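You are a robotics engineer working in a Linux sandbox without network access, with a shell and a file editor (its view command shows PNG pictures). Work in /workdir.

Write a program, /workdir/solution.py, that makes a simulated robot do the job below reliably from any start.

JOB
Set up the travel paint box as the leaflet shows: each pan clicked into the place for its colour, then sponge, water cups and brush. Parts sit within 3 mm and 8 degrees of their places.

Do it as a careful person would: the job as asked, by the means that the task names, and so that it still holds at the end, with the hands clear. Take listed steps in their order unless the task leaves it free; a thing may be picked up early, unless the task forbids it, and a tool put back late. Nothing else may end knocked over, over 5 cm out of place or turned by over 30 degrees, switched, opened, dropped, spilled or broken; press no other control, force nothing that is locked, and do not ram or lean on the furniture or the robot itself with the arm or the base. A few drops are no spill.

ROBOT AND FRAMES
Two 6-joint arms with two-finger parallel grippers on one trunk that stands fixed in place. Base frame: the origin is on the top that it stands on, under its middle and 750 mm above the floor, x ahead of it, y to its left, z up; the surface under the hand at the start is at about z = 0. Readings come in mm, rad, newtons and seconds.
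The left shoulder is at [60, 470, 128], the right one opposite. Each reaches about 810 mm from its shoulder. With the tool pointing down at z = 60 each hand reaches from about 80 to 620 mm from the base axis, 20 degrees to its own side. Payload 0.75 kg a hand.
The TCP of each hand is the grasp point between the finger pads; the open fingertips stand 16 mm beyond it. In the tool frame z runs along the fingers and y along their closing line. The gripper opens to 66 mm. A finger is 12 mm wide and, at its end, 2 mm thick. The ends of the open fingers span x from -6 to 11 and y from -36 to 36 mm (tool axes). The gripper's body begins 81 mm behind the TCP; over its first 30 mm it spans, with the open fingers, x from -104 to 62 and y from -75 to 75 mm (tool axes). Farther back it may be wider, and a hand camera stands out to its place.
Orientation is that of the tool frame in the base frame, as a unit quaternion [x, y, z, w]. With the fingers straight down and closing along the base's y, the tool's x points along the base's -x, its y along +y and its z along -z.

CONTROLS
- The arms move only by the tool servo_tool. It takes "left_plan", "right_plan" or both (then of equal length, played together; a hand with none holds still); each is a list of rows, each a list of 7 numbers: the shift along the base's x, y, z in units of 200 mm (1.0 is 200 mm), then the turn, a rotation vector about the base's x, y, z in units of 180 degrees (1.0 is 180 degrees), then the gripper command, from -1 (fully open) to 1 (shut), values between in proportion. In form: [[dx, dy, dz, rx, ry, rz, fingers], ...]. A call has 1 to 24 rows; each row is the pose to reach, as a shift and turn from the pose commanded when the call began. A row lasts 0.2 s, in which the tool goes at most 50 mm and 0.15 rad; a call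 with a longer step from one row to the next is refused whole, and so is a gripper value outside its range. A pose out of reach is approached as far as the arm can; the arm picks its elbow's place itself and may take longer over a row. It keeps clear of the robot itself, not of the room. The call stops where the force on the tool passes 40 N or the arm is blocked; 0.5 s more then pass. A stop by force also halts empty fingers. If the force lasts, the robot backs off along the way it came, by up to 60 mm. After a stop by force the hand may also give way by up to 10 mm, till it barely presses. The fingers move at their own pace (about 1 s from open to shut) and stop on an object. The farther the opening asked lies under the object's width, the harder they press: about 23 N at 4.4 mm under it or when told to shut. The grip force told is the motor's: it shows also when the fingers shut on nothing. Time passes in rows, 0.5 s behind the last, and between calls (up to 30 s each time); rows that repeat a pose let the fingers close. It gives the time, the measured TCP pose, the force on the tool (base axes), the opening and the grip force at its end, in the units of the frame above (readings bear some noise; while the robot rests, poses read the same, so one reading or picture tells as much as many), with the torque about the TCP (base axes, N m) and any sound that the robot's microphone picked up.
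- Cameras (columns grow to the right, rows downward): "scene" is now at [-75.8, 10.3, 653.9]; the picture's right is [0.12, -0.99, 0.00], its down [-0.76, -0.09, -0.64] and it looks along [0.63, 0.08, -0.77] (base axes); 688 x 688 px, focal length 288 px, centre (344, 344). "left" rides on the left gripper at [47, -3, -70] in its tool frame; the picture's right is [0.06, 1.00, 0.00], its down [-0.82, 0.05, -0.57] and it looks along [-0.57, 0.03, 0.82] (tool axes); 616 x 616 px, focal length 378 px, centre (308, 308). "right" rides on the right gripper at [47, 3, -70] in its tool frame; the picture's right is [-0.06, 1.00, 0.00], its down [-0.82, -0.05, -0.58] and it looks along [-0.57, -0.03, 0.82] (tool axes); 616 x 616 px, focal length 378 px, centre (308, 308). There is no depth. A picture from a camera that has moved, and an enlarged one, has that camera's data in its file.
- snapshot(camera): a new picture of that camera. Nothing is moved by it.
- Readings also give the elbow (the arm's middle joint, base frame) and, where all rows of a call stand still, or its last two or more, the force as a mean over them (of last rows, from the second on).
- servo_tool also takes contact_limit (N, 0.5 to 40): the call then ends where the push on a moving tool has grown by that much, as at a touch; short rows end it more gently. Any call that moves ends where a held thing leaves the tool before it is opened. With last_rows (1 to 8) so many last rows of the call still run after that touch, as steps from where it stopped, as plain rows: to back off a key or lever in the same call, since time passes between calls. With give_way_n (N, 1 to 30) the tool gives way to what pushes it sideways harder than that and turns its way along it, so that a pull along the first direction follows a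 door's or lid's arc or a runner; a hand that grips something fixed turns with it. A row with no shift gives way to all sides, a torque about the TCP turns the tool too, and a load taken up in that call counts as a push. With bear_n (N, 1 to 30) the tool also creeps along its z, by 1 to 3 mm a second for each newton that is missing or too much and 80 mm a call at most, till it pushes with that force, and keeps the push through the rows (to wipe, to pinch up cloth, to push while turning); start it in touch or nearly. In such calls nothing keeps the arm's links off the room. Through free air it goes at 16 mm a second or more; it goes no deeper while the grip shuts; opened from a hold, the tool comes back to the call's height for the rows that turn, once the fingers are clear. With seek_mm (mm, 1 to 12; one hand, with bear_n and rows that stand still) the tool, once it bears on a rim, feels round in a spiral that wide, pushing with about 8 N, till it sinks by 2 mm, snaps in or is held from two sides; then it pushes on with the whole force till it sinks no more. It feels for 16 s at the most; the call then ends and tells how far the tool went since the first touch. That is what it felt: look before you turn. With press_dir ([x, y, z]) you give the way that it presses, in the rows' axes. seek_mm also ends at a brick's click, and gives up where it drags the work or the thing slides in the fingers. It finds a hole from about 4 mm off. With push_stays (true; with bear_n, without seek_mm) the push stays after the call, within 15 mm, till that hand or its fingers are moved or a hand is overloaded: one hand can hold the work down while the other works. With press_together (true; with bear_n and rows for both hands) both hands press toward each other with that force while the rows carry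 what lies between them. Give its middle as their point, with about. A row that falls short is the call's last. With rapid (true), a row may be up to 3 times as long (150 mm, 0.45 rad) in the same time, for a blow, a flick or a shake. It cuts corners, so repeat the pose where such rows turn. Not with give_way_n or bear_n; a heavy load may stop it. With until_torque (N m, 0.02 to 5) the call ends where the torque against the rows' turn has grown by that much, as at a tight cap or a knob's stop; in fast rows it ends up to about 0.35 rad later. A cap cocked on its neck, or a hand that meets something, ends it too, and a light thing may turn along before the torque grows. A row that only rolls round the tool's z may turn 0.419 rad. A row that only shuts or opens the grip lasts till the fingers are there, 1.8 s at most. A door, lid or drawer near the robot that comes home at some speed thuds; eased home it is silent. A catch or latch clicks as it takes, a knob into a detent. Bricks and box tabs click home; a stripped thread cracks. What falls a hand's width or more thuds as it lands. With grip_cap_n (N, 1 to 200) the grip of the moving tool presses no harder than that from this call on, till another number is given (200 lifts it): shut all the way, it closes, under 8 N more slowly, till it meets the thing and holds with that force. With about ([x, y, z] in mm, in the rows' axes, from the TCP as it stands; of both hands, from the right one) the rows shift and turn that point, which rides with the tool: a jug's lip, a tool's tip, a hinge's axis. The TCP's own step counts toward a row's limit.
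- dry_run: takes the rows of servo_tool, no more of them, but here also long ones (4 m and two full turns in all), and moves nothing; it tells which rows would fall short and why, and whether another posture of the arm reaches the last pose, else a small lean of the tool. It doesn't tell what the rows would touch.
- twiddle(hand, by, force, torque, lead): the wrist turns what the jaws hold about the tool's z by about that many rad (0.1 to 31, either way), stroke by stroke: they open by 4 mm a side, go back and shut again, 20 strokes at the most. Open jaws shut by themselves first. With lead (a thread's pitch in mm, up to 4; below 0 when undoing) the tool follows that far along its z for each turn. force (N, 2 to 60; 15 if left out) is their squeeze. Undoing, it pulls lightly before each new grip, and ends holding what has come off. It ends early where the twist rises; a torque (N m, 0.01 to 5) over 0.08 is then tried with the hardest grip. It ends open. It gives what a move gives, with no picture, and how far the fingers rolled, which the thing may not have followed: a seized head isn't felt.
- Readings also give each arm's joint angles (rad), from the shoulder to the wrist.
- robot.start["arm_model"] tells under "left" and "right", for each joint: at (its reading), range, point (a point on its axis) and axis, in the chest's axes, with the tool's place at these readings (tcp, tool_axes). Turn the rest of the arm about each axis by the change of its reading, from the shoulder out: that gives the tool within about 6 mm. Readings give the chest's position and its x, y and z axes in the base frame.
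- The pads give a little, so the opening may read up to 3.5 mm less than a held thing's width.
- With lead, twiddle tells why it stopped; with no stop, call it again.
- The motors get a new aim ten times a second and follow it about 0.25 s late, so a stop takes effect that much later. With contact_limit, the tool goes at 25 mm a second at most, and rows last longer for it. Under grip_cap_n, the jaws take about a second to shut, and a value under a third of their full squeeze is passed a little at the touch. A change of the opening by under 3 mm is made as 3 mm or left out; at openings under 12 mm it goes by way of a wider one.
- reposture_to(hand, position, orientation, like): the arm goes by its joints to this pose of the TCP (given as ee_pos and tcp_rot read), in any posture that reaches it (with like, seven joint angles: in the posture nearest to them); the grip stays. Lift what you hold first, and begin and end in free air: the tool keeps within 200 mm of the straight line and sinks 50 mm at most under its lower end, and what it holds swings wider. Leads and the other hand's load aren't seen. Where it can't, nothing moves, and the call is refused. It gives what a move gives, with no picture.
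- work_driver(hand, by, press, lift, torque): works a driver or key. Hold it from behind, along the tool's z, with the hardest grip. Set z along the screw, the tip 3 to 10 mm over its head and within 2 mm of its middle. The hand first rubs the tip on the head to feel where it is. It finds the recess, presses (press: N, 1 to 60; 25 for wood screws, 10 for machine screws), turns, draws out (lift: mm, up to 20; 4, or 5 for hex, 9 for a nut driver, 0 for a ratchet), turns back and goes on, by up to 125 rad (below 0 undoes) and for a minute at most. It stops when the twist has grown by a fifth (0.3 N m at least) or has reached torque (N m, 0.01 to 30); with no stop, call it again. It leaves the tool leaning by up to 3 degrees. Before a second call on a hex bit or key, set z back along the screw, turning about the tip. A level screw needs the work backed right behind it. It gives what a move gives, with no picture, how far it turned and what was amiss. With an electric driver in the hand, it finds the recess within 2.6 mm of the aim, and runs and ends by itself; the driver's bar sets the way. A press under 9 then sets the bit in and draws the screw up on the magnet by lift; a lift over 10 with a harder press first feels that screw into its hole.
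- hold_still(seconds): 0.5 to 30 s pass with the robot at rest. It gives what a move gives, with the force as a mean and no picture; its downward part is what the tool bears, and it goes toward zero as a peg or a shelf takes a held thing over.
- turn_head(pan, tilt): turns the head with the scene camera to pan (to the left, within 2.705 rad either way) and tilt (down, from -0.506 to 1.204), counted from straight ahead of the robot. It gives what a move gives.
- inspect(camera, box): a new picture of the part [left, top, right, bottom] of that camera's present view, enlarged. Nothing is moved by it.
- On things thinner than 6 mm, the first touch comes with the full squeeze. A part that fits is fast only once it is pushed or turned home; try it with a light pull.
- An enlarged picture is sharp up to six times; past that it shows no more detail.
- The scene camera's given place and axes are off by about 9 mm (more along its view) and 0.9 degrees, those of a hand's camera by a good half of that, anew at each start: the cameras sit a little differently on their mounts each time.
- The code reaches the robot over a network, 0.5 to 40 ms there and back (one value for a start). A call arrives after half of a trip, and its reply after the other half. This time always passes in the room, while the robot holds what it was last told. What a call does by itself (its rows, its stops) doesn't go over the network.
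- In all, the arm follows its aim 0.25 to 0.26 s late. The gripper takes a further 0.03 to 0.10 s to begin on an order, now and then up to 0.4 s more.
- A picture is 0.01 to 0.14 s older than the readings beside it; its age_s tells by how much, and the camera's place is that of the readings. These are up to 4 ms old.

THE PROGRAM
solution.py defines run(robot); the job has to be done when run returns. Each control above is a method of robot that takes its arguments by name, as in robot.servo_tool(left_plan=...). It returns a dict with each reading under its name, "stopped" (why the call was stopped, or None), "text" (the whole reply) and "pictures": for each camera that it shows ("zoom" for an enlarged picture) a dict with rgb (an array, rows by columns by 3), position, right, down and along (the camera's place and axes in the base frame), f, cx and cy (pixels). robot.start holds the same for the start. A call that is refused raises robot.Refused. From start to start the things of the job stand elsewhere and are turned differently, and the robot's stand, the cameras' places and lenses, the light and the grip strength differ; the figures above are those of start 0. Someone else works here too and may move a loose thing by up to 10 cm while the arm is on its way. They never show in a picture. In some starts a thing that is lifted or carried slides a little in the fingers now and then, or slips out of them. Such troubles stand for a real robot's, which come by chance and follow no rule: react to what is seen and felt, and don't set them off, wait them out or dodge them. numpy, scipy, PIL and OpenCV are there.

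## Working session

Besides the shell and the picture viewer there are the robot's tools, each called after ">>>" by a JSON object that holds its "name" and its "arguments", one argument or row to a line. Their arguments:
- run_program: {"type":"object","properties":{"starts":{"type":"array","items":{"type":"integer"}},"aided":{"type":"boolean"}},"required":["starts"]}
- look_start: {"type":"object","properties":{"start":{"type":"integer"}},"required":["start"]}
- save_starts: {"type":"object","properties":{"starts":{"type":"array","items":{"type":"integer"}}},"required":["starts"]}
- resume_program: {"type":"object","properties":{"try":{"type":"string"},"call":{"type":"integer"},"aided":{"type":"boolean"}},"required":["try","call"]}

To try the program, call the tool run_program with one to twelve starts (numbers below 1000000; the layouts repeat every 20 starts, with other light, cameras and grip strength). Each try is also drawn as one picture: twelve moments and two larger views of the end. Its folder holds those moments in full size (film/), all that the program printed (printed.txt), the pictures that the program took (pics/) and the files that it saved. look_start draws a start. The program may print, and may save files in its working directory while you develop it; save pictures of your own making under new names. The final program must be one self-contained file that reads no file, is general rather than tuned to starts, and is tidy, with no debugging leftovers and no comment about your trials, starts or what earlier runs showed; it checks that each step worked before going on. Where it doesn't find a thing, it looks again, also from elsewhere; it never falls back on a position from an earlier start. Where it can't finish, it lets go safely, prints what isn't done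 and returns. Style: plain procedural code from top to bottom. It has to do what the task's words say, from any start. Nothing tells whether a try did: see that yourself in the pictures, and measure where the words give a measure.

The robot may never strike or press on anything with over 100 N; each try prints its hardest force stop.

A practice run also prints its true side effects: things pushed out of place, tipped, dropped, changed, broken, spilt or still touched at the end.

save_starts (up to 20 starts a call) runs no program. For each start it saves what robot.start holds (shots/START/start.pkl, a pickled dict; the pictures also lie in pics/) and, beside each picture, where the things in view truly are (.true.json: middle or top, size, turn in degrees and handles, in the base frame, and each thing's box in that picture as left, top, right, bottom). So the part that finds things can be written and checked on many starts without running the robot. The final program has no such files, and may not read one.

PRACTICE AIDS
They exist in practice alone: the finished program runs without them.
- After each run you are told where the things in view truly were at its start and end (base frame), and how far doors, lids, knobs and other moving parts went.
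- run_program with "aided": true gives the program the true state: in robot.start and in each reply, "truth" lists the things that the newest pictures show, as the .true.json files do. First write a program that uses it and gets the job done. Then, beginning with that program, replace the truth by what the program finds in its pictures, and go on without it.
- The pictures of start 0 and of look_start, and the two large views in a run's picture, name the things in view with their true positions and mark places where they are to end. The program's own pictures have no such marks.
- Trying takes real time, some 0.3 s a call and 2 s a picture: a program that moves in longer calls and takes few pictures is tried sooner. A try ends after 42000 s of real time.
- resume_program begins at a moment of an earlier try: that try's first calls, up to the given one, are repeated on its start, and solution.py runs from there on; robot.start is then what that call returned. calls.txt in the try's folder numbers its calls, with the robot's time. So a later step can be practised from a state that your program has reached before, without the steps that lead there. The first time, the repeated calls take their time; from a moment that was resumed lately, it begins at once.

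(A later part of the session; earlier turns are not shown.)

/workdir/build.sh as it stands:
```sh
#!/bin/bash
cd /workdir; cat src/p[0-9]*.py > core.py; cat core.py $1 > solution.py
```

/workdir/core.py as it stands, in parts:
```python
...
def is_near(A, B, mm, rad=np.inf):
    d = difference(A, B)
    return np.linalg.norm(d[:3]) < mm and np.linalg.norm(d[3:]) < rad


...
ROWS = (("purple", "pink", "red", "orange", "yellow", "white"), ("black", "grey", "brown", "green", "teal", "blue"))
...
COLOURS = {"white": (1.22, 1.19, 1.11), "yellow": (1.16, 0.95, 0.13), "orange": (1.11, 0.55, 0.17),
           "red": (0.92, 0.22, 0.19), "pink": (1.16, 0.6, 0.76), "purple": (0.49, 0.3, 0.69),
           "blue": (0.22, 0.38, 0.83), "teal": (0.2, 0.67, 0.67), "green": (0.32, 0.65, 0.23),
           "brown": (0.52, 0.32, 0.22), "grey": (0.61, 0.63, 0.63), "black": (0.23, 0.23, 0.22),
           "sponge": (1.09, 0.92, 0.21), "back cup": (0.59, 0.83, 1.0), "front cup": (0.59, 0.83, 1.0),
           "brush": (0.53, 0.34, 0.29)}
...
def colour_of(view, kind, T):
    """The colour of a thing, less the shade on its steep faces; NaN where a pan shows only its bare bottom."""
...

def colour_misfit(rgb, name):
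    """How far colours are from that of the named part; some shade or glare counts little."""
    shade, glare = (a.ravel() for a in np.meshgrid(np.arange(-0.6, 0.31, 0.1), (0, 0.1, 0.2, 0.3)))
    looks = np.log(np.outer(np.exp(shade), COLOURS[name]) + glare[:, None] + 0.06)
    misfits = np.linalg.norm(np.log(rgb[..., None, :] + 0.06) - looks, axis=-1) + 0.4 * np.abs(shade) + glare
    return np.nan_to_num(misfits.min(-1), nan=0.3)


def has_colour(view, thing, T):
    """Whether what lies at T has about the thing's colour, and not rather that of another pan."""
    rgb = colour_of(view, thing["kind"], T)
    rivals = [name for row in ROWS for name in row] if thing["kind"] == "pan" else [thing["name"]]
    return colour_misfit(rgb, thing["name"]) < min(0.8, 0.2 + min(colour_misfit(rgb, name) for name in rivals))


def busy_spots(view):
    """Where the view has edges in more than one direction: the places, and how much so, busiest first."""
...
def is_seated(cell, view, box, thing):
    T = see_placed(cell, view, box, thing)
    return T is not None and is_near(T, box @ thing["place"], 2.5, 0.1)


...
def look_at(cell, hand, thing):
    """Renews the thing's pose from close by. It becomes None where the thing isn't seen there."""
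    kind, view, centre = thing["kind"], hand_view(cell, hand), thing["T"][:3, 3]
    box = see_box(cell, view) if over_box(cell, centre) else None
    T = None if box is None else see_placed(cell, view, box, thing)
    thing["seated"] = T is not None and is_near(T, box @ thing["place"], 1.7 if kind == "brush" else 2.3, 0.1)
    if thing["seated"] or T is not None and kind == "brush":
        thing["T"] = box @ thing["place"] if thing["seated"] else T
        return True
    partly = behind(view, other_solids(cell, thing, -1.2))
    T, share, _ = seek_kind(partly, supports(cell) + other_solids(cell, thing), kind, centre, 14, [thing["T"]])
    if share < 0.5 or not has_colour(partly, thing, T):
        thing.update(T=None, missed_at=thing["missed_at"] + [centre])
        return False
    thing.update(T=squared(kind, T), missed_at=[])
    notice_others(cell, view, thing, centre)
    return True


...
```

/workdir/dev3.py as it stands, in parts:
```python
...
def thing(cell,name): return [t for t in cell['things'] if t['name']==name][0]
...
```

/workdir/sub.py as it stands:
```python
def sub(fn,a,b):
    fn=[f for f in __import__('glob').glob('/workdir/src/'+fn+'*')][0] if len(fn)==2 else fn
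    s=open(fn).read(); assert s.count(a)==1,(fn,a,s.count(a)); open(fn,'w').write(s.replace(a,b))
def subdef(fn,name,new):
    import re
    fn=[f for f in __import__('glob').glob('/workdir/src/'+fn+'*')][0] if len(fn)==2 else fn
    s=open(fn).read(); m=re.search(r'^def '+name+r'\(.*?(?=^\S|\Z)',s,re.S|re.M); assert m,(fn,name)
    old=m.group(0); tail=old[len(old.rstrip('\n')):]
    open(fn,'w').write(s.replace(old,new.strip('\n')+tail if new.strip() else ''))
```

```bash
cd /workdir && export OMP_NUM_THREADS=1 OPENBLAS_NUM_THREADS=1; cp -r src src_v4; python - <<'E'
from sub import *
subdef('p7','colour_misfit','''
def colour_misfit(rgb, name, glare_cost=1.0):
    """How far colours are from that of the named part; some shade or glare counts little."""
    shade, glare = (a.ravel() for a in np.meshgrid(np.arange(-0.6, 0.31, 0.1), (0, 0.1, 0.2, 0.3)))
    looks = np.log(np.outer(np.exp(shade), COLOURS[name]) + glare[:, None] + 0.06)
    misfits = np.linalg.norm(np.log(rgb[..., None, :] + 0.06) - looks, axis=-1)
    return np.nan_to_num((misfits + 0.4 * np.abs(shade) + glare_cost * glare).min(-1), nan=0.3)
''')
subdef('p7','has_colour','''
def has_colour(view, thing, T):
    """Whether what lies at T has about the thing's colour, and not rather that of another pan."""
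    rgb = colour_of(view, thing["kind"], T)
    names = [name for row in ROWS for name in row] if thing["kind"] == "pan" else [thing["name"]]
    misfits = {name: colour_misfit(rgb, name, glare_cost=0.4) for name in names}
    return misfits[thing["name"]] < min(0.8, 0.2 + min(misfits.values()))
''')
sub('p9','is_near(T, box @ thing["place"], 2.5, 0.1)','is_near(T, box @ thing["place"], 2.7, 0.1)')
sub('p9','1.7 if kind == "brush" else 2.3, 0.1)','1.7 if kind == "brush" else 2.7, 0.1)')
E
./build.sh devhook.py; cat devhook.py; python -c "import solution"; awk 'length>120' core.py
```

```text
# ================================================================ DEV ONLY
import pickle, time, traceback
LOG=[]; _f=open('trace.txt','w'); _t0=time.time(); NPIC=[2]
np.set_printoptions(linewidth=200,suppress=True,precision=1)
def D(A,B): return difference(A,B)*[1,1,1,57.3,57.3,57.3]
def tr(*a): print(*a,file=_f,flush=True)
_send=send
def send(cell, control, **arguments):
    reply=_send(cell,control,**arguments)
    if reply is None: tr('      !! REFUSED',control); return reply
    if control in ('snapshot','inspect','dry_run'):
        if reply.get('heard'): tr('      !! heard in',control,reply.get('heard'))
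        return reply
    if reply['time']>2300: raise RuntimeError('dev abort')
    d={k:v for k,v in reply.items() if k!='pictures'}; d.update(control=control,args=arguments,aim={h:cell[h]['aim'].copy() for h in SIDE}); LOG.append(d)
    if 'out of reach' in reply['text']: tr('      !! call',len(LOG),[x for x in reply['text'].split('\n') if 'out of reach' in x])
    if reply.get('stopped') or reply.get('heard'): tr('      !! call',len(LOG),'t=%.0f'%reply['time'],'stopped',reply.get('stopped'),'heard',reply.get('heard'))
    return reply
_take_picture=take_picture
def take_picture(cell,camera,box=None):
    p=_take_picture(cell,camera,box); NPIC[0]+=1
    LOG.append(dict(control='picture',camera=camera,box=box,age=p.get('age_s'),n=NPIC[0],
        T=cell.get('head',{}).get('T') if camera=='scene' else true_pose(cell,camera)@mount(cell,camera),tool=None if camera=='scene' else true_pose(cell,camera),
        gap=None if camera=='scene' else cell['reply'][camera+'_finger_gap'],boxpose=cell.get('box'),things=[dict(t) for t in cell['things']],mount=None if camera=='scene' else mount(cell,camera),white=cell.get('head' if camera=='scene' else camera,{}).get('white')))
    return p
def wrap(name,after):
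    f=globals()[name]
    def g(*a,**k):
        before={id(x):dict(x) for x in a if isinstance(x,dict)}; t=time.process_time(); before['n']=len(FITS)
        r=f(*a,**k); after(r,before,time.process_time()-t,*a,**k); return r
    globals()[name]=g
tl=lambda T:np.degrees(np.arccos(np.clip(-T[2,2],-1,1)))
LAST={}
def _fm(r,b,t,*a,**k): LAST['fit']=r
def _keep(key):
    def f(r,b,t,*a,**k): LAST[key]=r
    return f
_fit_model=fit_model
FITS=[]
def fit_model(*a,**k):
    r=_fit_model(*a,**k); FITS.append(r); return r
wrap('seek_kind',_keep('seek')); wrap('has_colour',lambda r,b,t,v,th,T:LAST.update(col=colour_misfit(colour_of(v,th['kind'],T),th['name']))); LAST['col']=-1; wrap('is_allowed',lambda r,b,t,cell,h,T:r or tr('        not allowed',T[:3,3],T[:3,0]*10))
wrap('calibrate',lambda r,b,t,cell,h:tr('calibrate',h,r,len(cell['sightings']),cell[h]['errors']*np.r_[[57]*6,[1000]*6,1,1,1,57,57,57],'box',D(cell['box'],pose()),'white',cell[h]['white'],'cpu %.0f'%t))
wrap('identify',lambda r,b,t,cell,v,s:tr('identify pic',NPIC[0],'missing',[x['name'] for x in cell['things'] if x['T'] is None],'cpu %.0f'%t))
wrap('note_clutter',lambda r,b,t,cell,v:tr('  clutter',len(cell['clutter']),[(x['name'],x['T'][:3,3].round().tolist(),round(180-tl(x['T']))) for x in cell['things'] if x['T'] is not None and not x['done']]))
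def _look(r,b,t,cell,h,th):
    T0=b[id(th)]['T']
    tr('    look pic',NPIC[0],th['name'],'SEATED' if th['seated'] else ('NOT THERE' if not r else 'moved %s at %s tilt %.0f'%(D(th['T'],T0),th['T'][:3,3],180-tl(th['T'])))+' share %.2f len %.0f col %.2f'%(*LAST['seek'][1:],LAST['col']))
wrap('look_at',_look)
def _seated(r,b,t,cell,v,box,th):
    P=box@th['place']; T,share,L=max(FITS[b['n']:],key=lambda f:merit(f)-np.linalg.norm(difference(f[0],P)))
    tr('      seated?',th['name'],r is not None and is_near(r,P,1.7 if th['kind']=='brush' else 2.3,.1),D(aligned(th['kind'],T,P),P),'share %.2f len %.0f col %.2f'%(share,L,colour_misfit(colour_of(v,th['kind'],T),th['name'])))
wrap('see_placed',_seated)
wrap('see_box',lambda r,b,t,cell,v:tr('      box',None if r is None else D(r,b[id(cell)]['box']),'share %.2f len %.0f'%FITS[-1][1:]))
wrap('see_held',lambda r,b,t,cell,v,th,m:(LOG[-1].update(held=r,move=dict(m)),tr('    held pic',NPIC[0],None if r is None else D(r,m['meant']),'share %.2f len %.0f'%max(FITS[b['n']:],key=merit)[1:],'gap',gap_of(cell,m['hand']))))
wrap('plan_ways',lambda r,b,t,cell,th,aside:tr(' plan',th['name'],'aside' if aside else '','cpu %.0f'%t,'call',len(LOG),'t=%.0f'%cell['reply']['time']))
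wrap('pick_up',lambda m,b,t,cell,th,ways,mv:tr('  PICK',th['name'],'FAILED' if m is None else '%s w%d o%d tilt %.0f>%.0f %s gap %.1f'%(m['hand'],m['width'],m['opening'],tl(m['tool']),tl(m['goal']@inverse(m['held'])),'final' if m['final'] else m['goal'][:3,3],gap_of(cell,m['hand']))))
wrap('move_to',lambda r,b,t,cell,h,P,pace:tr('        move',r,D(true_pose(cell,h),P[-1]),'F',np.array(cell['reply'][h+'_wrist_force']),'z %.0f'%P[-1][2,3]))
wrap('travel',lambda r,b,t,cell,h,G,*a:tr('        travel',h,r,D(true_pose(cell,h),G)))
wrap('set_gap',lambda r,b,t,cell,h,g,**k:tr('        gap',g,'->',gap_of(cell,h),cell['reply'][h+'_finger_force']))
wrap('push_down',lambda r,b,t,cell,h,q,F:tr('        push',F,r,'F',np.array(cell['reply'][h+'_wrist_force']),D(read_pose(cell,h),forward(h,q)[0])))
wrap('click_in',lambda r,b,t,cell,th:tr('  CLICK',th['name'],r))
wrap('other_spot',lambda r,b,t,*a:tr('  SPOT_FOR',None if r is None else r[:3,3]))
_notice=notice_others
def notice_others(cell,view,thing,centre):
    old=[t['T'] for t in cell['things']]; t0=time.process_time(); keep=dict(LAST); _notice(cell,view,thing,centre); LAST.update(keep)
    for t,T in zip(cell['things'],old):
        if t['T'] is not T: tr('      NOTICED pic',NPIC[0],t['name'],t['T'][:3,3],'was',None if T is None else T[:3,3])
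wrap('lower',lambda r,b,t,cell,th,m:r or tr('  LOWER refused',th['name']))
wrap('check_box',lambda r,b,t,cell:tr('== CHECK clicks',cell['clicks'],'loose',len(loose_things(cell))))
wrap('install',lambda r,b,t,cell,th:tr('== INSTALL',th['name'],th['done'],'cpu %.0f real %.0f'%(t,time.time()-_t0)))
wrap('get_ready',lambda r,b,t,cell:(LAST.update(cell=cell),tr('ready',r,'cpu %.0f real %.0f'%(t,time.time()-_t0))))
_run=run
def run(robot):
    try: _run(robot)
    except Exception: tr(traceback.format_exc()); print(traceback.format_exc()[-600:])
    pickle.dump(LOG,open('log.pkl','wb'))
    if 'cell' in LAST: pickle.dump({k:v for k,v in LAST['cell'].items() if k not in('robot','reply','bare')},open('cell.pkl','wb'))
    print('calls',len(LOG),'real %.0f cpu %.0f'%(time.time()-_t0,time.process_time()))
wrap('stopping_height',lambda r,b,t,*a:tr('      stop at',r))
```

>>> {"name": "run_program", "arguments": {
  "starts": [115,116,117,118,119,101,102,103,120,105,111,108]
}}

```text
start 115: the program ran to its end; ended at 793 s after 392 calls; force stops 0; side effects: none; picture: runs/022_start115/film.png
truly, at the start (base frame, mm): firm sponge block middle [349.0, 254.0, 23.0], turned 135.0 degrees; small water cup middle [321.0, -86.0, 27.0], turned -2.0 degrees; small water cup middle [299.0, -216.0, 27.0], turned 83.0 degrees; short travel brush middle [466.0, -122.0, 28.0], turned -90.0 degrees; white full pan middle [350.0, -206.0, 19.0], turned -25.0 degrees; yellow full pan middle [405.0, 319.0, 19.0], turned -52.0 degrees; orange full pan middle [506.0, -158.0, 19.0], turned -108.0 degrees; red full pan middle [460.0, 379.0, 19.0], turned 111.0 degrees; pink full pan middle [182.0, 21.0, 13.0], turned -88.0 degrees; purple full pan middle [201.0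, -79.0, 19.0], turned -12.0 degrees; blue full pan middle [201.0, 246.0, 19.0], turned -91.0 degrees; teal full pan middle [401.0, -142.0, 19.0], turned -32.0 degrees; green full pan middle [421.0, -193.0, 19.0], turned 48.0 degrees; brown full pan middle [283.0, 237.0, 19.0], turned -169.0 degrees; grey full pan middle [452.0, 233.0, 19.0], turned 96.0 degrees; black full pan middle [187.0, -26.0, 16.0], turned 68.0 degrees
truly, at the end (base frame, mm): firm sponge block middle [292.0, 185.0, 25.0], turned 90.0 degrees; small water cup middle [264.0, -1.0, 30.0], turned -5.0 degrees; small water cup middle [319.0, -1.0, 30.0], turned 88.0 degrees; short travel brush middle [291.0, 94.0, 30.0], turned -90.0 degrees; white full pan middle [318.0, 153.0, 21.0], turned -90.0 degrees; yellow full pan middle [318.0, 130.0, 21.0], turned -90.0 degrees; orange full pan middle [318.0, 107.0, 21.0], turned -90.0 degrees; red full pan middle [318.0, 84.0, 21.0], turned 90.0 degrees; pink full pan middle [318.0, 62.0, 21.0], turned -90.0 degrees; purple full pan middle [318.0, 39.0, 21.0], turned 90.0 degrees; blue full pan middle [264.0, 153.0, 21.0], turned -90.0 degrees; teal full pan middle [264.0, 130.0, 21.0], turned -90.0 degrees; green full pan middle [264.0, 107.0, 21.0], turned 90.0 degrees; brown full pan middle [264.0, 84.0, 21.0], turned -90.0 degrees; grey full pan middle [264.0, 61.0, 21.0], turned 90.0 degrees; black full pan middle [264.0, 39.0, 21.0], turned 90.0 degrees
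The paint box is set up.
calls 392 real 914 cpu 78

start 116: the program ran to its end; ended at 855 s after 419 calls; force stops 0; side effects: none; picture: runs/022_start116/film.png
truly, at the start (base frame, mm): firm sponge block middle [333.0, 307.0, 20.0], turned -125.0 degrees; small water cup middle [509.0, -267.0, 27.0], turned -113.0 degrees; small water cup middle [152.0, -152.0, 17.0], turned -85.0 degrees; short travel brush middle [466.0, -222.0, 28.0], turned -90.0 degrees; white full pan middle [193.0, -60.0, 19.0], turned 119.0 degrees; yellow full pan middle [232.0, 241.0, 19.0], turned 144.0 degrees; orange full pan middle [396.0, -325.0, 16.0], turned 27.0 degrees; red full pan middle [421.0, 276.0, 19.0], turned 23.0 degrees; pink full pan middle [382.0, 223.0, 19.0], turned 47.0 degrees; purple full pan middle [226.0, -308.0, 19.0], turned 113.0 degrees; blue full pan middle [443.0, 130.0, 19.0], turned -61.0 degrees; teal full pan middle [322.0, -269.0, 19.0], turned -143.0 degrees; green full pan middle [405.0, -185.0, 19.0], turned 45.0 degrees; brown full pan middle [464.0, 237.0, 19.0], turned 11.0 degrees; grey full pan middle [320.0, 154.0, 19.0], turned 47.0 degrees; black full pan middle [224.0, -260.0, 19.0], turned 153.0 degrees
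truly, at the end (base frame, mm): firm sponge block middle [292.0, 85.0, 25.0], turned -89.0 degrees; small water cup middle [321.0, -101.0, 30.0], turned -12.0 degrees; small water cup middle [266.0, -102.0, 30.0], turned -34.0 degrees; short travel brush middle [292.0, -6.0, 30.0], turned -90.0 degrees; white full pan middle [319.0, 53.0, 21.0], turned 91.0 degrees; yellow full pan middle [319.0, 30.0, 21.0], turned 91.0 degrees; orange full pan middle [319.0, 7.0, 21.0], turned -90.0 degrees; red full pan middle [320.0, -16.0, 21.0], turned -90.0 degrees; pink full pan middle [320.0, -39.0, 21.0], turned 91.0 degrees; purple full pan middle [320.0, -61.0, 21.0], turned 90.0 degrees; blue full pan middle [265.0, 52.0, 21.0], turned -89.0 degrees; teal full pan middle [265.0, 29.0, 21.0], turned -89.0 degrees; green full pan middle [265.0, 6.0, 21.0], turned 91.0 degrees; brown full pan middle [266.0, -16.0, 21.0], turned 91.0 degrees; grey full pan middle [266.0, -39.0, 21.0], turned 91.0 degrees; black full pan middle [266.0, -62.0, 21.0], turned 90.0 degrees
Not done: green
calls 417 real 947 cpu 76

start 117: the program ran to its end; ended at 941 s after 467 calls; force stops 0; side effects: none; picture: runs/022_start117/film.png
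truly, at the start (base frame, mm): firm sponge block middle [356.0, 375.0, 23.0], turned 166.0 degrees; small water cup middle [379.0, -123.0, 27.0], turned -142.0 degrees; small water cup middle [202.0, -180.0, 27.0], turned 78.0 degrees; short travel brush middle [466.0, -122.0, 28.0], turned -90.0 degrees; white full pan middle [259.0, -73.0, 19.0], turned 172.0 degrees; yellow full pan middle [170.0, 276.0, 10.0], turned -150.0 degrees; orange full pan middle [310.0, -142.0, 19.0], turned -162.0 degrees; red full pan middle [408.0, 346.0, 19.0], turned -57.0 degrees; pink full pan middle [506.0, 333.0, 19.0], turned -135.0 degrees; purple full pan middle [551.0, -184.0, 19.0], turned -141.0 degrees; blue full pan middle [411.0, 406.0, 15.0], turned -41.0 degrees; teal full pan middle [421.0, -213.0, 19.0], turned 93.0 degrees; green full pan middle [184.0, 91.0, 14.0], turned -89.0 degrees; brown full pan middle [214.0, 327.0, 19.0], turned -178.0 degrees; grey full pan middle [179.0, 177.0, 13.0], turned -114.0 degrees; black full pan middle [292.0, -206.0, 19.0], turned -37.0 degrees
truly, at the end (base frame, mm): firm sponge block middle [293.0, 185.0, 29.0], turned -90.0 degrees; small water cup middle [319.0, -1.0, 30.0], turned -145.0 degrees; small water cup middle [264.0, -1.0, 30.0], turned 80.0 degrees; short travel brush middle [291.0, 94.0, 30.0], turned -90.0 degrees; white full pan middle [318.0, 153.0, 21.0], turned -89.0 degrees; yellow full pan middle [318.0, 130.0, 21.0], turned 90.0 degrees; orange full pan middle [318.0, 107.0, 21.0], turned 90.0 degrees; red full pan middle [318.0, 85.0, 21.0], turned -89.0 degrees; pink full pan middle [318.0, 62.0, 21.0], turned 90.0 degrees; purple full pan middle [318.0, 39.0, 21.0], turned 90.0 degrees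; blue full pan middle [264.0, 153.0, 21.0], turned -90.0 degrees; teal full pan middle [264.0, 130.0, 21.0], turned -90.0 degrees; green full pan middle [264.0, 107.0, 21.0], turned -90.0 degrees; brown full pan middle [264.0, 85.0, 21.0], turned -91.0 degrees; grey full pan middle [264.0, 62.0, 21.0], turned -89.0 degrees; black full pan middle [264.0, 39.0, 21.0], turned 91.0 degrees
The paint box is set up.
calls 461 real 1075 cpu 105

start 118: the program ran to its end; ended at 1226 s after 551 calls; force stops 0; side effects: none; picture: runs/022_start118/film.png
truly, at the start (base frame, mm): firm sponge block middle [461.0, 330.0, 23.0], turned -66.0 degrees; small water cup middle [378.0, -70.0, 27.0], turned -169.0 degrees; small water cup middle [414.0, -209.0, 27.0], turned -79.0 degrees; short travel brush middle [466.0, -122.0, 28.0], turned -90.0 degrees; white full pan middle [169.0, -17.0, 10.0], turned 17.0 degrees; yellow full pan middle [222.0, 383.0, 19.0], turned 28.0 degrees; orange full pan middle [220.0, -104.0, 19.0], turned -83.0 degrees; red full pan middle [296.0, 318.0, 19.0], turned 39.0 degrees; pink full pan middle [425.0, 278.0, 19.0], turned 114.0 degrees; purple full pan middle [302.0, -65.0, 19.0], turned -165.0 degrees; blue full pan middle [304.0, 239.0, 19.0], turned 80.0 degrees; teal full pan middle [196.0, -60.0, 19.0], turned 62.0 degrees; green full pan middle [162.0, 72.0, 6.0], turned 5.0 degrees; brown full pan middle [185.0, 293.0, 15.0], turned 72.0 degrees; grey full pan middle [194.0, 190.0, 19.0], turned -89.0 degrees; black full pan middle [196.0, -235.0, 10.0], turned 74.0 degrees
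truly, at the end (base frame, mm): firm sponge block middle [292.0, 185.0, 25.0], turned 90.0 degrees; small water cup middle [319.0, -1.0, 30.0], turned -153.0 degrees; small water cup middle [265.0, -1.0, 30.0], turned -15.0 degrees; short travel brush middle [291.0, 94.0, 30.0], turned -90.0 degrees; white full pan middle [318.0, 153.0, 21.0], turned -90.0 degrees; yellow full pan middle [318.0, 130.0, 21.0], turned 90.0 degrees; orange full pan middle [319.0, 107.0, 21.0], turned -90.0 degrees; red full pan middle [319.0, 84.0, 21.0], turned 90.0 degrees; pink full pan middle [319.0, 62.0, 21.0], turned 90.0 degrees; purple full pan middle [319.0, 39.0, 21.0], turned 90.0 degrees; blue full pan middle [264.0, 153.0, 21.0], turned 90.0 degrees; teal full pan middle [264.0, 130.0, 21.0], turned 89.0 degrees; green full pan middle [265.0, 107.0, 21.0], turned -90.0 degrees; brown full pan middle [265.0, 84.0, 21.0], turned 90.0 degrees; grey full pan middle [265.0, 62.0, 21.0], turned -90.0 degrees; black full pan middle [265.0, 39.0, 21.0], turned 90.0 degrees
The paint box is set up.
calls 545 real 1383 cpu 236

start 119: the program ran to its end; ended at 1160 s after 546 calls; force stops 0; side effects: none; picture: runs/022_start119/film.png
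truly, at the start (base frame, mm): firm sponge block middle [243.0, 423.0, 8.0], turned 145.0 degrees; small water cup middle [157.0, -90.0, 17.0], turned -87.0 degrees; small water cup middle [264.0, -111.0, 27.0], turned 170.0 degrees; short travel brush middle [466.0, -122.0, 28.0], turned -90.0 degrees; white full pan middle [210.0, -169.0, 19.0], turned -164.0 degrees; yellow full pan middle [180.0, 244.0, 13.0], turned 136.0 degrees; orange full pan middle [326.0, -73.0, 19.0], turned 134.0 degrees; red full pan middle [408.0, 333.0, 19.0], turned -116.0 degrees; pink full pan middle [330.0, 304.0, 19.0], turned 68.0 degrees; purple full pan middle [176.0, 1.0, 6.0], turned -90.0 degrees; blue full pan middle [183.0, 123.0, 13.0], turned 90.0 degrees; teal full pan middle [358.0, -245.0, 10.0], turned 113.0 degrees; green full pan middle [296.0, -235.0, 12.0], turned -8.0 degrees; brown full pan middle [177.0, 338.0, 10.0], turned -176.0 degrees; grey full pan middle [490.0, 335.0, 19.0], turned 74.0 degrees; black full pan middle [226.0, -240.0, 10.0], turned -87.0 degrees
truly, at the end (base frame, mm): firm sponge block middle [294.0, 186.0, 25.0], turned 90.0 degrees; small water cup middle [321.0, 0.0, 30.0], turned 137.0 degrees; small water cup middle [267.0, -1.0, 30.0], turned 133.0 degrees; short travel brush middle [295.0, 93.0, 30.0], turned -90.0 degrees; white full pan middle [321.0, 153.0, 21.0], turned -90.0 degrees; yellow full pan middle [321.0, 130.0, 21.0], turned 91.0 degrees; orange full pan middle [321.0, 107.0, 21.0], turned -90.0 degrees; red full pan middle [321.0, 85.0, 21.0], turned -91.0 degrees; pink full pan middle [321.0, 62.0, 21.0], turned 90.0 degrees; purple full pan middle [321.0, 39.0, 21.0], turned -90.0 degrees; blue full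 pan middle [267.0, 153.0, 21.0], turned -91.0 degrees; teal full pan middle [267.0, 130.0, 21.0], turned 90.0 degrees; green full pan middle [267.0, 107.0, 21.0], turned -90.0 degrees; brown full pan middle [267.0, 84.0, 21.0], turned 90.0 degrees; grey full pan middle [267.0, 62.0, 21.0], turned -90.0 degrees; black full pan middle [267.0, 39.0, 21.0], turned 90.0 degrees
The paint box is set up.
calls 536 real 1300 cpu 166

start 101: the program ran to its end; ended at 986 s after 484 calls; force stops 0; side effects: none; picture: runs/022_start101/film.png
truly, at the start (base frame, mm): firm sponge block middle [180.0, 164.0, 19.0], turned 136.0 degrees; small water cup middle [175.0, -149.0, 20.0], turned 74.0 degrees; small water cup middle [261.0, -45.0, 27.0], turned 55.0 degrees; short travel brush middle [466.0, -72.0, 28.0], turned -90.0 degrees; white full pan middle [207.0, -18.0, 19.0], turned 122.0 degrees; yellow full pan middle [416.0, 430.0, 19.0], turned 104.0 degrees; orange full pan middle [420.0, -74.0, 19.0], turned 79.0 degrees; red full pan middle [370.0, 462.0, 6.0], turned 96.0 degrees; pink full pan middle [166.0, 367.0, 10.0], turned -33.0 degrees; purple full pan middle [277.0, -108.0, 19.0], turned -83.0 degrees; blue full pan middle [281.0, 304.0, 19.0], turned 22.0 degrees; teal full pan middle [233.0, -167.0, 19.0], turned 26.0 degrees; green full pan middle [393.0, -30.0, 19.0], turned -102.0 degrees; brown full pan middle [467.0, 411.0, 19.0], turned -21.0 degrees; grey full pan middle [287.0, 464.0, 12.0], turned -1.0 degrees; black full pan middle [207.0, -77.0, 19.0], turned 162.0 degrees
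truly, at the end (base frame, mm): firm sponge block middle [292.0, 235.0, 25.0], turned -90.0 degrees; small water cup middle [264.0, 49.0, 30.0], turned -38.0 degrees; small water cup middle [318.0, 49.0, 30.0], turned 80.0 degrees; short travel brush middle [291.0, 145.0, 30.0], turned -90.0 degrees; white full pan middle [319.0, 203.0, 21.0], turned 90.0 degrees; yellow full pan middle [319.0, 180.0, 21.0], turned 90.0 degrees; orange full pan middle [319.0, 157.0, 21.0], turned 90.0 degrees; red full pan middle [319.0, 134.0, 21.0], turned -90.0 degrees; pink full pan middle [318.0, 111.0, 21.0], turned 90.0 degrees; purple full pan middle [318.0, 89.0, 21.0], turned -90.0 degrees; blue full pan middle [265.0, 203.0, 21.0], turned -90.0 degrees; teal full pan middle [265.0, 180.0, 21.0], turned 90.0 degrees; green full pan middle [265.0, 157.0, 21.0], turned 90.0 degrees; brown full pan middle [265.0, 134.0, 21.0], turned -90.0 degrees; grey full pan middle [264.0, 112.0, 21.0], turned -90.0 degrees; black full pan middle [264.0, 89.0, 21.0], turned 90.0 degrees
The paint box is set up.
calls 478 real 1115 cpu 137

start 102: the program ran to its end; ended at 946 s after 452 calls; force stops 0; side effects: none; picture: runs/022_start102/film.png
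truly, at the start (base frame, mm): firm sponge block middle [367.0, 395.0, 23.0], turned 68.0 degrees; small water cup middle [199.0, -102.0, 27.0], turned -96.0 degrees; small water cup middle [268.0, -70.0, 27.0], turned 75.0 degrees; short travel brush middle [466.0, -122.0, 28.0], turned -90.0 degrees; white full pan middle [318.0, -196.0, 19.0], turned 6.0 degrees; yellow full pan middle [480.0, 328.0, 19.0], turned -98.0 degrees; orange full pan middle [544.0, -161.0, 19.0], turned 118.0 degrees; red full pan middle [203.0, 368.0, 19.0], turned -18.0 degrees; pink full pan middle [195.0, 37.0, 19.0], turned -6.0 degrees; purple full pan middle [386.0, -209.0, 19.0], turned -127.0 degrees; blue full pan middle [196.0, 267.0, 19.0], turned 73.0 degrees; teal full pan middle [370.0, -150.0, 19.0], turned 3.0 degrees; green full pan middle [205.0, -209.0, 19.0], turned -116.0 degrees; brown full pan middle [451.0, 391.0, 19.0], turned 67.0 degrees; grey full pan middle [420.0, 348.0, 19.0], turned -97.0 degrees; black full pan middle [175.0, -53.0, 10.0], turned 145.0 degrees
truly, at the end (base frame, mm): firm sponge block middle [294.0, 184.0, 25.0], turned 90.0 degrees; small water cup middle [265.0, -2.0, 30.0], turned -58.0 degrees; small water cup middle [319.0, -2.0, 30.0], turned 94.0 degrees; short travel brush middle [292.0, 93.0, 30.0], turned -91.0 degrees; white full pan middle [320.0, 152.0, 21.0], turned -90.0 degrees; yellow full pan middle [320.0, 129.0, 21.0], turned -90.0 degrees; orange full pan middle [320.0, 106.0, 21.0], turned 90.0 degrees; red full pan middle [320.0, 83.0, 21.0], turned -90.0 degrees; pink full pan middle [320.0, 60.0, 21.0], turned -90.0 degrees; purple full pan middle [319.0, 38.0, 21.0], turned -91.0 degrees; blue full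 pan middle [266.0, 152.0, 21.0], turned 89.0 degrees; teal full pan middle [266.0, 129.0, 21.0], turned -91.0 degrees; green full pan middle [266.0, 107.0, 21.0], turned 90.0 degrees; brown full pan middle [266.0, 84.0, 21.0], turned 89.0 degrees; grey full pan middle [266.0, 61.0, 21.0], turned -90.0 degrees; black full pan middle [265.0, 38.0, 21.0], turned 89.0 degrees
The paint box is set up.
calls 448 real 1120 cpu 146

start 103: the program ran to its end; ended at 923 s after 452 calls; force stops 0; side effects: none; picture: runs/022_start103/film.png
truly, at the start (base frame, mm): firm sponge block middle [427.0, 371.0, 23.0], turned -112.0 degrees; small water cup middle [393.0, -164.0, 27.0], turned -127.0 degrees; small water cup middle [157.0, -140.0, 17.0], turned 88.0 degrees; short travel brush middle [466.0, -122.0, 28.0], turned -90.0 degrees; white full pan middle [548.0, -150.0, 19.0], turned -114.0 degrees; yellow full pan middle [229.0, 279.0, 19.0], turned -90.0 degrees; orange full pan middle [268.0, -184.0, 19.0], turned -153.0 degrees; red full pan middle [340.0, 413.0, 6.0], turned 79.0 degrees; pink full pan middle [327.0, 294.0, 19.0], turned -125.0 degrees; purple full pan middle [171.0, 21.0, 10.0], turned 76.0 degrees; blue full pan middle [468.0, 230.0, 19.0], turned 175.0 degrees; teal full pan middle [208.0, -30.0, 19.0], turned 5.0 degrees; green full pan middle [204.0, -87.0, 19.0], turned -118.0 degrees; brown full pan middle [375.0, 268.0, 19.0], turned -6.0 degrees; grey full pan middle [208.0, 406.0, 16.0], turned 23.0 degrees; black full pan middle [305.0, -85.0, 19.0], turned -141.0 degrees
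truly, at the end (base frame, mm): firm sponge block middle [293.0, 185.0, 25.0], turned -90.0 degrees; small water cup middle [320.0, -1.0, 30.0], turned -115.0 degrees; small water cup middle [266.0, -2.0, 30.0], turned -118.0 degrees; short travel brush middle [292.0, 94.0, 30.0], turned -89.0 degrees; white full pan middle [319.0, 153.0, 21.0], turned -91.0 degrees; yellow full pan middle [319.0, 130.0, 21.0], turned -89.0 degrees; orange full pan middle [319.0, 107.0, 21.0], turned 91.0 degrees; red full pan middle [319.0, 84.0, 21.0], turned -89.0 degrees; pink full pan middle [319.0, 62.0, 21.0], turned 91.0 degrees; purple full pan middle [319.0, 39.0, 21.0], turned 90.0 degrees; blue full pan middle [265.0, 153.0, 21.0], turned -89.0 degrees; teal full pan middle [265.0, 130.0, 21.0], turned -90.0 degrees; green full pan middle [265.0, 107.0, 21.0], turned 91.0 degrees; brown full pan middle [265.0, 84.0, 21.0], turned 90.0 degrees; grey full pan middle [265.0, 61.0, 21.0], turned 90.0 degrees; black full pan middle [265.0, 39.0, 21.0], turned -89.0 degrees
The paint box is set up.
calls 448 real 1020 cpu 100

start 120: the program ran to its end; ended at 1006 s after 473 calls; force stops 0; side effects: none; picture: runs/022_start120/film.png
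truly, at the start (base frame, mm): firm sponge block middle [478.0, 361.0, 23.0], turned -134.0 degrees; small water cup middle [397.0, -95.0, 27.0], turned -90.0 degrees; small water cup middle [196.0, -210.0, 27.0], turned 40.0 degrees; short travel brush middle [466.0, -122.0, 28.0], turned -90.0 degrees; white full pan middle [413.0, -153.0, 19.0], turned 179.0 degrees; yellow full pan middle [156.0, 171.0, 6.0], turned -30.0 degrees; orange full pan middle [365.0, -231.0, 13.0], turned 178.0 degrees; red full pan middle [197.0, 406.0, 15.0], turned -23.0 degrees; pink full pan middle [403.0, 359.0, 19.0], turned 30.0 degrees; purple full pan middle [368.0, -176.0, 19.0], turned 17.0 degrees; blue full pan middle [180.0, 72.0, 13.0], turned -122.0 degrees; teal full pan middle [273.0, -126.0, 19.0], turned -126.0 degrees; green full pan middle [199.0, 2.0, 19.0], turned 93.0 degrees; brown full pan middle [446.0, 279.0, 19.0], turned -13.0 degrees; grey full pan middle [355.0, 390.0, 19.0], turned 37.0 degrees; black full pan middle [249.0, -230.0, 13.0], turned 0.0 degrees
truly, at the end (base frame, mm): firm sponge block middle [292.0, 185.0, 25.0], turned -90.0 degrees; small water cup middle [319.0, -1.0, 30.0], turned -85.0 degrees; small water cup middle [265.0, -1.0, 30.0], turned -5.0 degrees; short travel brush middle [293.0, 93.0, 30.0], turned -90.0 degrees; white full pan middle [319.0, 153.0, 21.0], turned -90.0 degrees; yellow full pan middle [319.0, 130.0, 21.0], turned 90.0 degrees; orange full pan middle [319.0, 107.0, 21.0], turned 90.0 degrees; red full pan middle [319.0, 84.0, 21.0], turned 90.0 degrees; pink full pan middle [319.0, 61.0, 21.0], turned -90.0 degrees; purple full pan middle [319.0, 39.0, 21.0], turned 90.0 degrees; blue full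 pan middle [265.0, 152.0, 21.0], turned -90.0 degrees; teal full pan middle [265.0, 130.0, 21.0], turned 91.0 degrees; green full pan middle [265.0, 107.0, 21.0], turned 90.0 degrees; brown full pan middle [265.0, 84.0, 21.0], turned 90.0 degrees; grey full pan middle [265.0, 61.0, 21.0], turned -90.0 degrees; black full pan middle [265.0, 38.0, 21.0], turned 90.0 degrees
The paint box is set up.
calls 466 real 1192 cpu 152

start 105: the program ran to its end; ended at 2301 s after 1318 calls; force stops 0; side effects: none; picture: runs/022_start105/film.png
truly, at the start (base frame, mm): firm sponge block middle [452.0, 314.0, 23.0], turned -150.0 degrees; small water cup middle [404.0, -52.0, 27.0], turned -92.0 degrees; small water cup middle [353.0, -189.0, 27.0], turned 68.0 degrees; short travel brush middle [466.0, -122.0, 28.0], turned -90.0 degrees; white full pan middle [237.0, -88.0, 19.0], turned -44.0 degrees; yellow full pan middle [211.0, 289.0, 19.0], turned 79.0 degrees; orange full pan middle [420.0, -233.0, 6.0], turned -101.0 degrees; red full pan middle [341.0, 287.0, 19.0], turned 86.0 degrees; pink full pan middle [178.0, 105.0, 12.0], turned -90.0 degrees; purple full pan middle [383.0, -118.0, 19.0], turned -38.0 degrees; blue full pan middle [199.0, 159.0, 19.0], turned -112.0 degrees; teal full pan middle [521.0, -160.0, 19.0], turned 74.0 degrees; green full pan middle [285.0, -95.0, 19.0], turned -55.0 degrees; brown full pan middle [181.0, 385.0, 6.0], turned -179.0 degrees; grey full pan middle [177.0, 208.0, 12.0], turned 124.0 degrees; black full pan middle [292.0, -227.0, 15.0], turned -26.0 degrees
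truly, at the end (base frame, mm): firm sponge block middle [452.0, 314.0, 23.0], turned -150.0 degrees; small water cup middle [404.0, -52.0, 27.0], turned -92.0 degrees; small water cup middle [353.0, -189.0, 27.0], turned 68.0 degrees; short travel brush middle [466.0, -122.0, 28.0], turned -90.0 degrees; white full pan middle [318.0, 152.0, 19.0], turned 90.0 degrees; yellow full pan middle [318.0, 130.0, 19.0], turned 90.0 degrees; orange full pan middle [318.0, 107.0, 19.0], turned -90.0 degrees; red full pan middle [317.0, 84.0, 19.0], turned 90.0 degrees; pink full pan middle [318.0, 60.0, 19.0], turned -90.0 degrees; purple full pan middle [377.0, -516.0, 11.0], turned -89.0 degrees; blue full pan middle [199.0, 159.0, 19.0], turned -112.0 degrees; teal full pan middle [263.0, 129.0, 19.0], turned 90.0 degrees; green full pan middle [285.0, -95.0, 19.0], turned -55.0 degrees; brown full pan middle [264.0, 83.0, 19.0], turned 90.0 degrees; grey full pan middle [176.0, 208.0, 12.0], turned 124.0 degrees; black full pan middle [264.0, 37.0, 19.0], turned 90.0 degrees
 move["opening"])
    ~~~~~~~^^^^^^^^^^^^^^^^^^^^^^^^^^^^^
  File "solution.py", line 1786, in g
    r=f(*a,**k); after(r,before,time.process_time()-t,*a,**k); return r
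  File "solution.py", line 653, in set_gap
    return play(cell, hand, [backward(hand, cell[hand]["aim"])], **options)
  File "solution.py", line 587, in play
    reply = send(cell, "servo_tool", **{hand + "_plan": rows_for(arm, part)}, **options)
  File "solution.py", line 1770, in send
    if reply['time']>2300: raise RuntimeError('dev abort')
                           ^^^^^^^^^^^^^^^^^^^^^^^^^^^^^^^
RuntimeError: dev abort

calls 1311 real 2202 cpu 298

start 111: the program ran to its end; ended at 921 s after 450 calls; force stops 0; side effects: none; picture: runs/022_start111/film.png
truly, at the start (base frame, mm): firm sponge block middle [465.0, 263.0, 23.0], turned -40.0 degrees; small water cup middle [353.0, -77.0, 27.0], turned 71.0 degrees; small water cup middle [419.0, -146.0, 27.0], turned -14.0 degrees; short travel brush middle [466.0, -122.0, 28.0], turned -90.0 degrees; white full pan middle [503.0, -167.0, 19.0], turned -70.0 degrees; yellow full pan middle [208.0, 295.0, 19.0], turned -133.0 degrees; orange full pan middle [207.0, -203.0, 19.0], turned -103.0 degrees; red full pan middle [266.0, 372.0, 19.0], turned 2.0 degrees; pink full pan middle [170.0, 374.0, 10.0], turned 32.0 degrees; purple full pan middle [194.0, -90.0, 19.0], turned -81.0 degrees; blue full pan middle [461.0, 345.0, 19.0], turned 5.0 degrees; teal full pan middle [275.0, -137.0, 19.0], turned 85.0 degrees; green full pan middle [318.0, -202.0, 19.0], turned 178.0 degrees; brown full pan middle [410.0, 412.0, 6.0], turned 80.0 degrees; grey full pan middle [417.0, 330.0, 19.0], turned -178.0 degrees; black full pan middle [433.0, -232.0, 12.0], turned 0.0 degrees
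truly, at the end (base frame, mm): firm sponge block middle [292.0, 185.0, 25.0], turned -90.0 degrees; small water cup middle [320.0, -1.0, 30.0], turned 74.0 degrees; small water cup middle [266.0, -2.0, 30.0], turned 82.0 degrees; short travel brush middle [291.0, 94.0, 30.0], turned -89.0 degrees; white full pan middle [318.0, 152.0, 21.0], turned 90.0 degrees; yellow full pan middle [319.0, 130.0, 21.0], turned -89.0 degrees; orange full pan middle [319.0, 107.0, 21.0], turned 90.0 degrees; red full pan middle [319.0, 84.0, 21.0], turned 91.0 degrees; pink full pan middle [319.0, 61.0, 21.0], turned 91.0 degrees; purple full pan middle [319.0, 38.0, 21.0], turned 90.0 degrees; blue full pan middle [264.0, 152.0, 21.0], turned 90.0 degrees; teal full pan middle [265.0, 129.0, 21.0], turned -90.0 degrees; green full pan middle [265.0, 106.0, 21.0], turned 90.0 degrees; brown full pan middle [265.0, 84.0, 21.0], turned -90.0 degrees; grey full pan middle [265.0, 61.0, 21.0], turned 90.0 degrees; black full pan middle [265.0, 38.0, 21.0], turned 91.0 degrees
The paint box is set up.
calls 442 real 1044 cpu 100

start 108: the program ran to its end; ended at 946 s after 464 calls; force stops 0; side effects: none; picture: runs/022_start108/film.png
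truly, at the start (base frame, mm): firm sponge block middle [169.0, 204.0, 8.0], turned -167.0 degrees; small water cup middle [406.0, -255.0, 27.0], turned -61.0 degrees; small water cup middle [535.0, -299.0, 27.0], turned -126.0 degrees; short travel brush middle [467.0, -222.0, 28.0], turned -90.0 degrees; white full pan middle [268.0, -197.0, 19.0], turned -123.0 degrees; yellow full pan middle [387.0, 154.0, 19.0], turned 161.0 degrees; orange full pan middle [379.0, -328.0, 14.0], turned -180.0 degrees; red full pan middle [307.0, 259.0, 19.0], turned -165.0 degrees; pink full pan middle [181.0, 315.0, 6.0], turned 148.0 degrees; purple full pan middle [330.0, -209.0, 19.0], turned 15.0 degrees; blue full pan middle [389.0, 296.0, 19.0], turned -174.0 degrees; teal full pan middle [183.0, -330.0, 6.0], turned -135.0 degrees; green full pan middle [200.0, -245.0, 19.0], turned -36.0 degrees; brown full pan middle [479.0, 227.0, 19.0], turned 18.0 degrees; grey full pan middle [466.0, 278.0, 19.0], turned 152.0 degrees; black full pan middle [206.0, -173.0, 19.0], turned -105.0 degrees
truly, at the end (base frame, mm): firm sponge block middle [293.0, 85.0, 25.0], turned -90.0 degrees; small water cup middle [320.0, -102.0, 30.0], turned -41.0 degrees; small water cup middle [266.0, -102.0, 30.0], turned -25.0 degrees; short travel brush middle [293.0, -6.0, 30.0], turned -90.0 degrees; white full pan middle [320.0, 52.0, 21.0], turned 90.0 degrees; yellow full pan middle [320.0, 29.0, 21.0], turned 90.0 degrees; orange full pan middle [320.0, 6.0, 21.0], turned -90.0 degrees; red full pan middle [320.0, -16.0, 21.0], turned 90.0 degrees; pink full pan middle [320.0, -39.0, 21.0], turned -90.0 degrees; purple full pan middle [320.0, -62.0, 21.0], turned -90.0 degrees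; blue full pan middle [266.0, 52.0, 21.0], turned 90.0 degrees; teal full pan middle [266.0, 29.0, 21.0], turned 90.0 degrees; green full pan middle [266.0, 6.0, 21.0], turned -90.0 degrees; brown full pan middle [266.0, -17.0, 21.0], turned 90.0 degrees; grey full pan middle [266.0, -39.0, 21.0], turned 90.0 degrees; black full pan middle [266.0, -62.0, 21.0], turned -89.0 degrees
The paint box is set up.
calls 458 real 1057 cpu 120
```

```bash
cd /workdir && cat tr.sh; grep -n "INSTALL\|CHECK\|CLICK\|ready\|calibrate\|identify" runs/022_start105/trace.txt | cut -c1-260 | head -60
```

```text
#!/bin/bash
# condensed trace of a run
grep -v "^        \(move\|travel\|gap\|push\)\|      box \[\|clutter" runs/$1*/trace.txt -h | cut -c1-${2:-150}
12:calibrate left True 9 [ 1.2  0.3 -0.4 -3.2 -0.2 -2.5  0.  -0.4  0.1  8.5  2.5  0.   3.2  0.4  1.5 -0.1  0.1 -0.3] box [291.9  93.1  18.    0.    0.   -0.2] white [182.7 188.9 205. ] cpu 8
23:calibrate right True 18 [-0.4  0.4  0.4 -0.5  2.6 -0.1  0.  -0.8 -0.1  5.5  0.9  0.  -2.5  6.   1.1 -0.1  0.   0. ] box [288.6  90.3  18.    0.    0.   -0.6] white [173.4 173.6 181. ] cpu 8
24:identify pic 31 missing [] cpu 22
26:ready True cpu 38 real 275
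56:identify pic 44 missing ['purple'] cpu 18
60:identify pic 45 missing ['purple'] cpu 1
62:identify pic 46 missing ['purple'] cpu 4
64:identify pic 47 missing ['purple'] cpu 1
66:identify pic 48 missing ['purple'] cpu 2
68:identify pic 49 missing ['purple'] cpu 2
70:identify pic 50 missing ['purple'] cpu 0
72:identify pic 51 missing ['purple'] cpu 1
74:identify pic 52 missing ['purple'] cpu 0
76:identify pic 53 missing ['purple'] cpu 0
80:identify pic 54 missing ['purple'] cpu 1
82:identify pic 55 missing ['purple'] cpu 1
84:identify pic 56 missing ['purple'] cpu 1
86:identify pic 57 missing ['purple'] cpu 11
88:identify pic 58 missing ['purple'] cpu 8
90:identify pic 59 missing ['purple'] cpu 4
91:== INSTALL purple False cpu 66 real 566
116:  CLICK red False
141:  CLICK red False
166:  CLICK red False
191:  CLICK red False
216:  CLICK red False
241:  CLICK red False
266:  CLICK red False
291:  CLICK red False
316:  CLICK red False
338:== INSTALL red False cpu 25 real 807
362:  CLICK yellow False
387:  CLICK yellow False
412:  CLICK yellow False
437:  CLICK yellow False
462:  CLICK yellow False
487:  CLICK yellow False
512:  CLICK yellow False
537:  CLICK yellow False
562:  CLICK yellow False
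584:== INSTALL yellow False cpu 26 real 1032
608:  CLICK pink False
633:  CLICK pink False
658:  CLICK pink False
683:  CLICK pink False
708:  CLICK pink False
733:  CLICK pink False
758:  CLICK pink False
783:  CLICK pink False
808:  CLICK pink False
830:== INSTALL pink False cpu 27 real 1237
856:  CLICK orange False
881:  CLICK orange False
906:  CLICK orange False
931:  CLICK orange False
956:  CLICK orange False
981:  CLICK orange False
1006:  CLICK orange False
1031:  CLICK orange False
1056:  CLICK orange False
```

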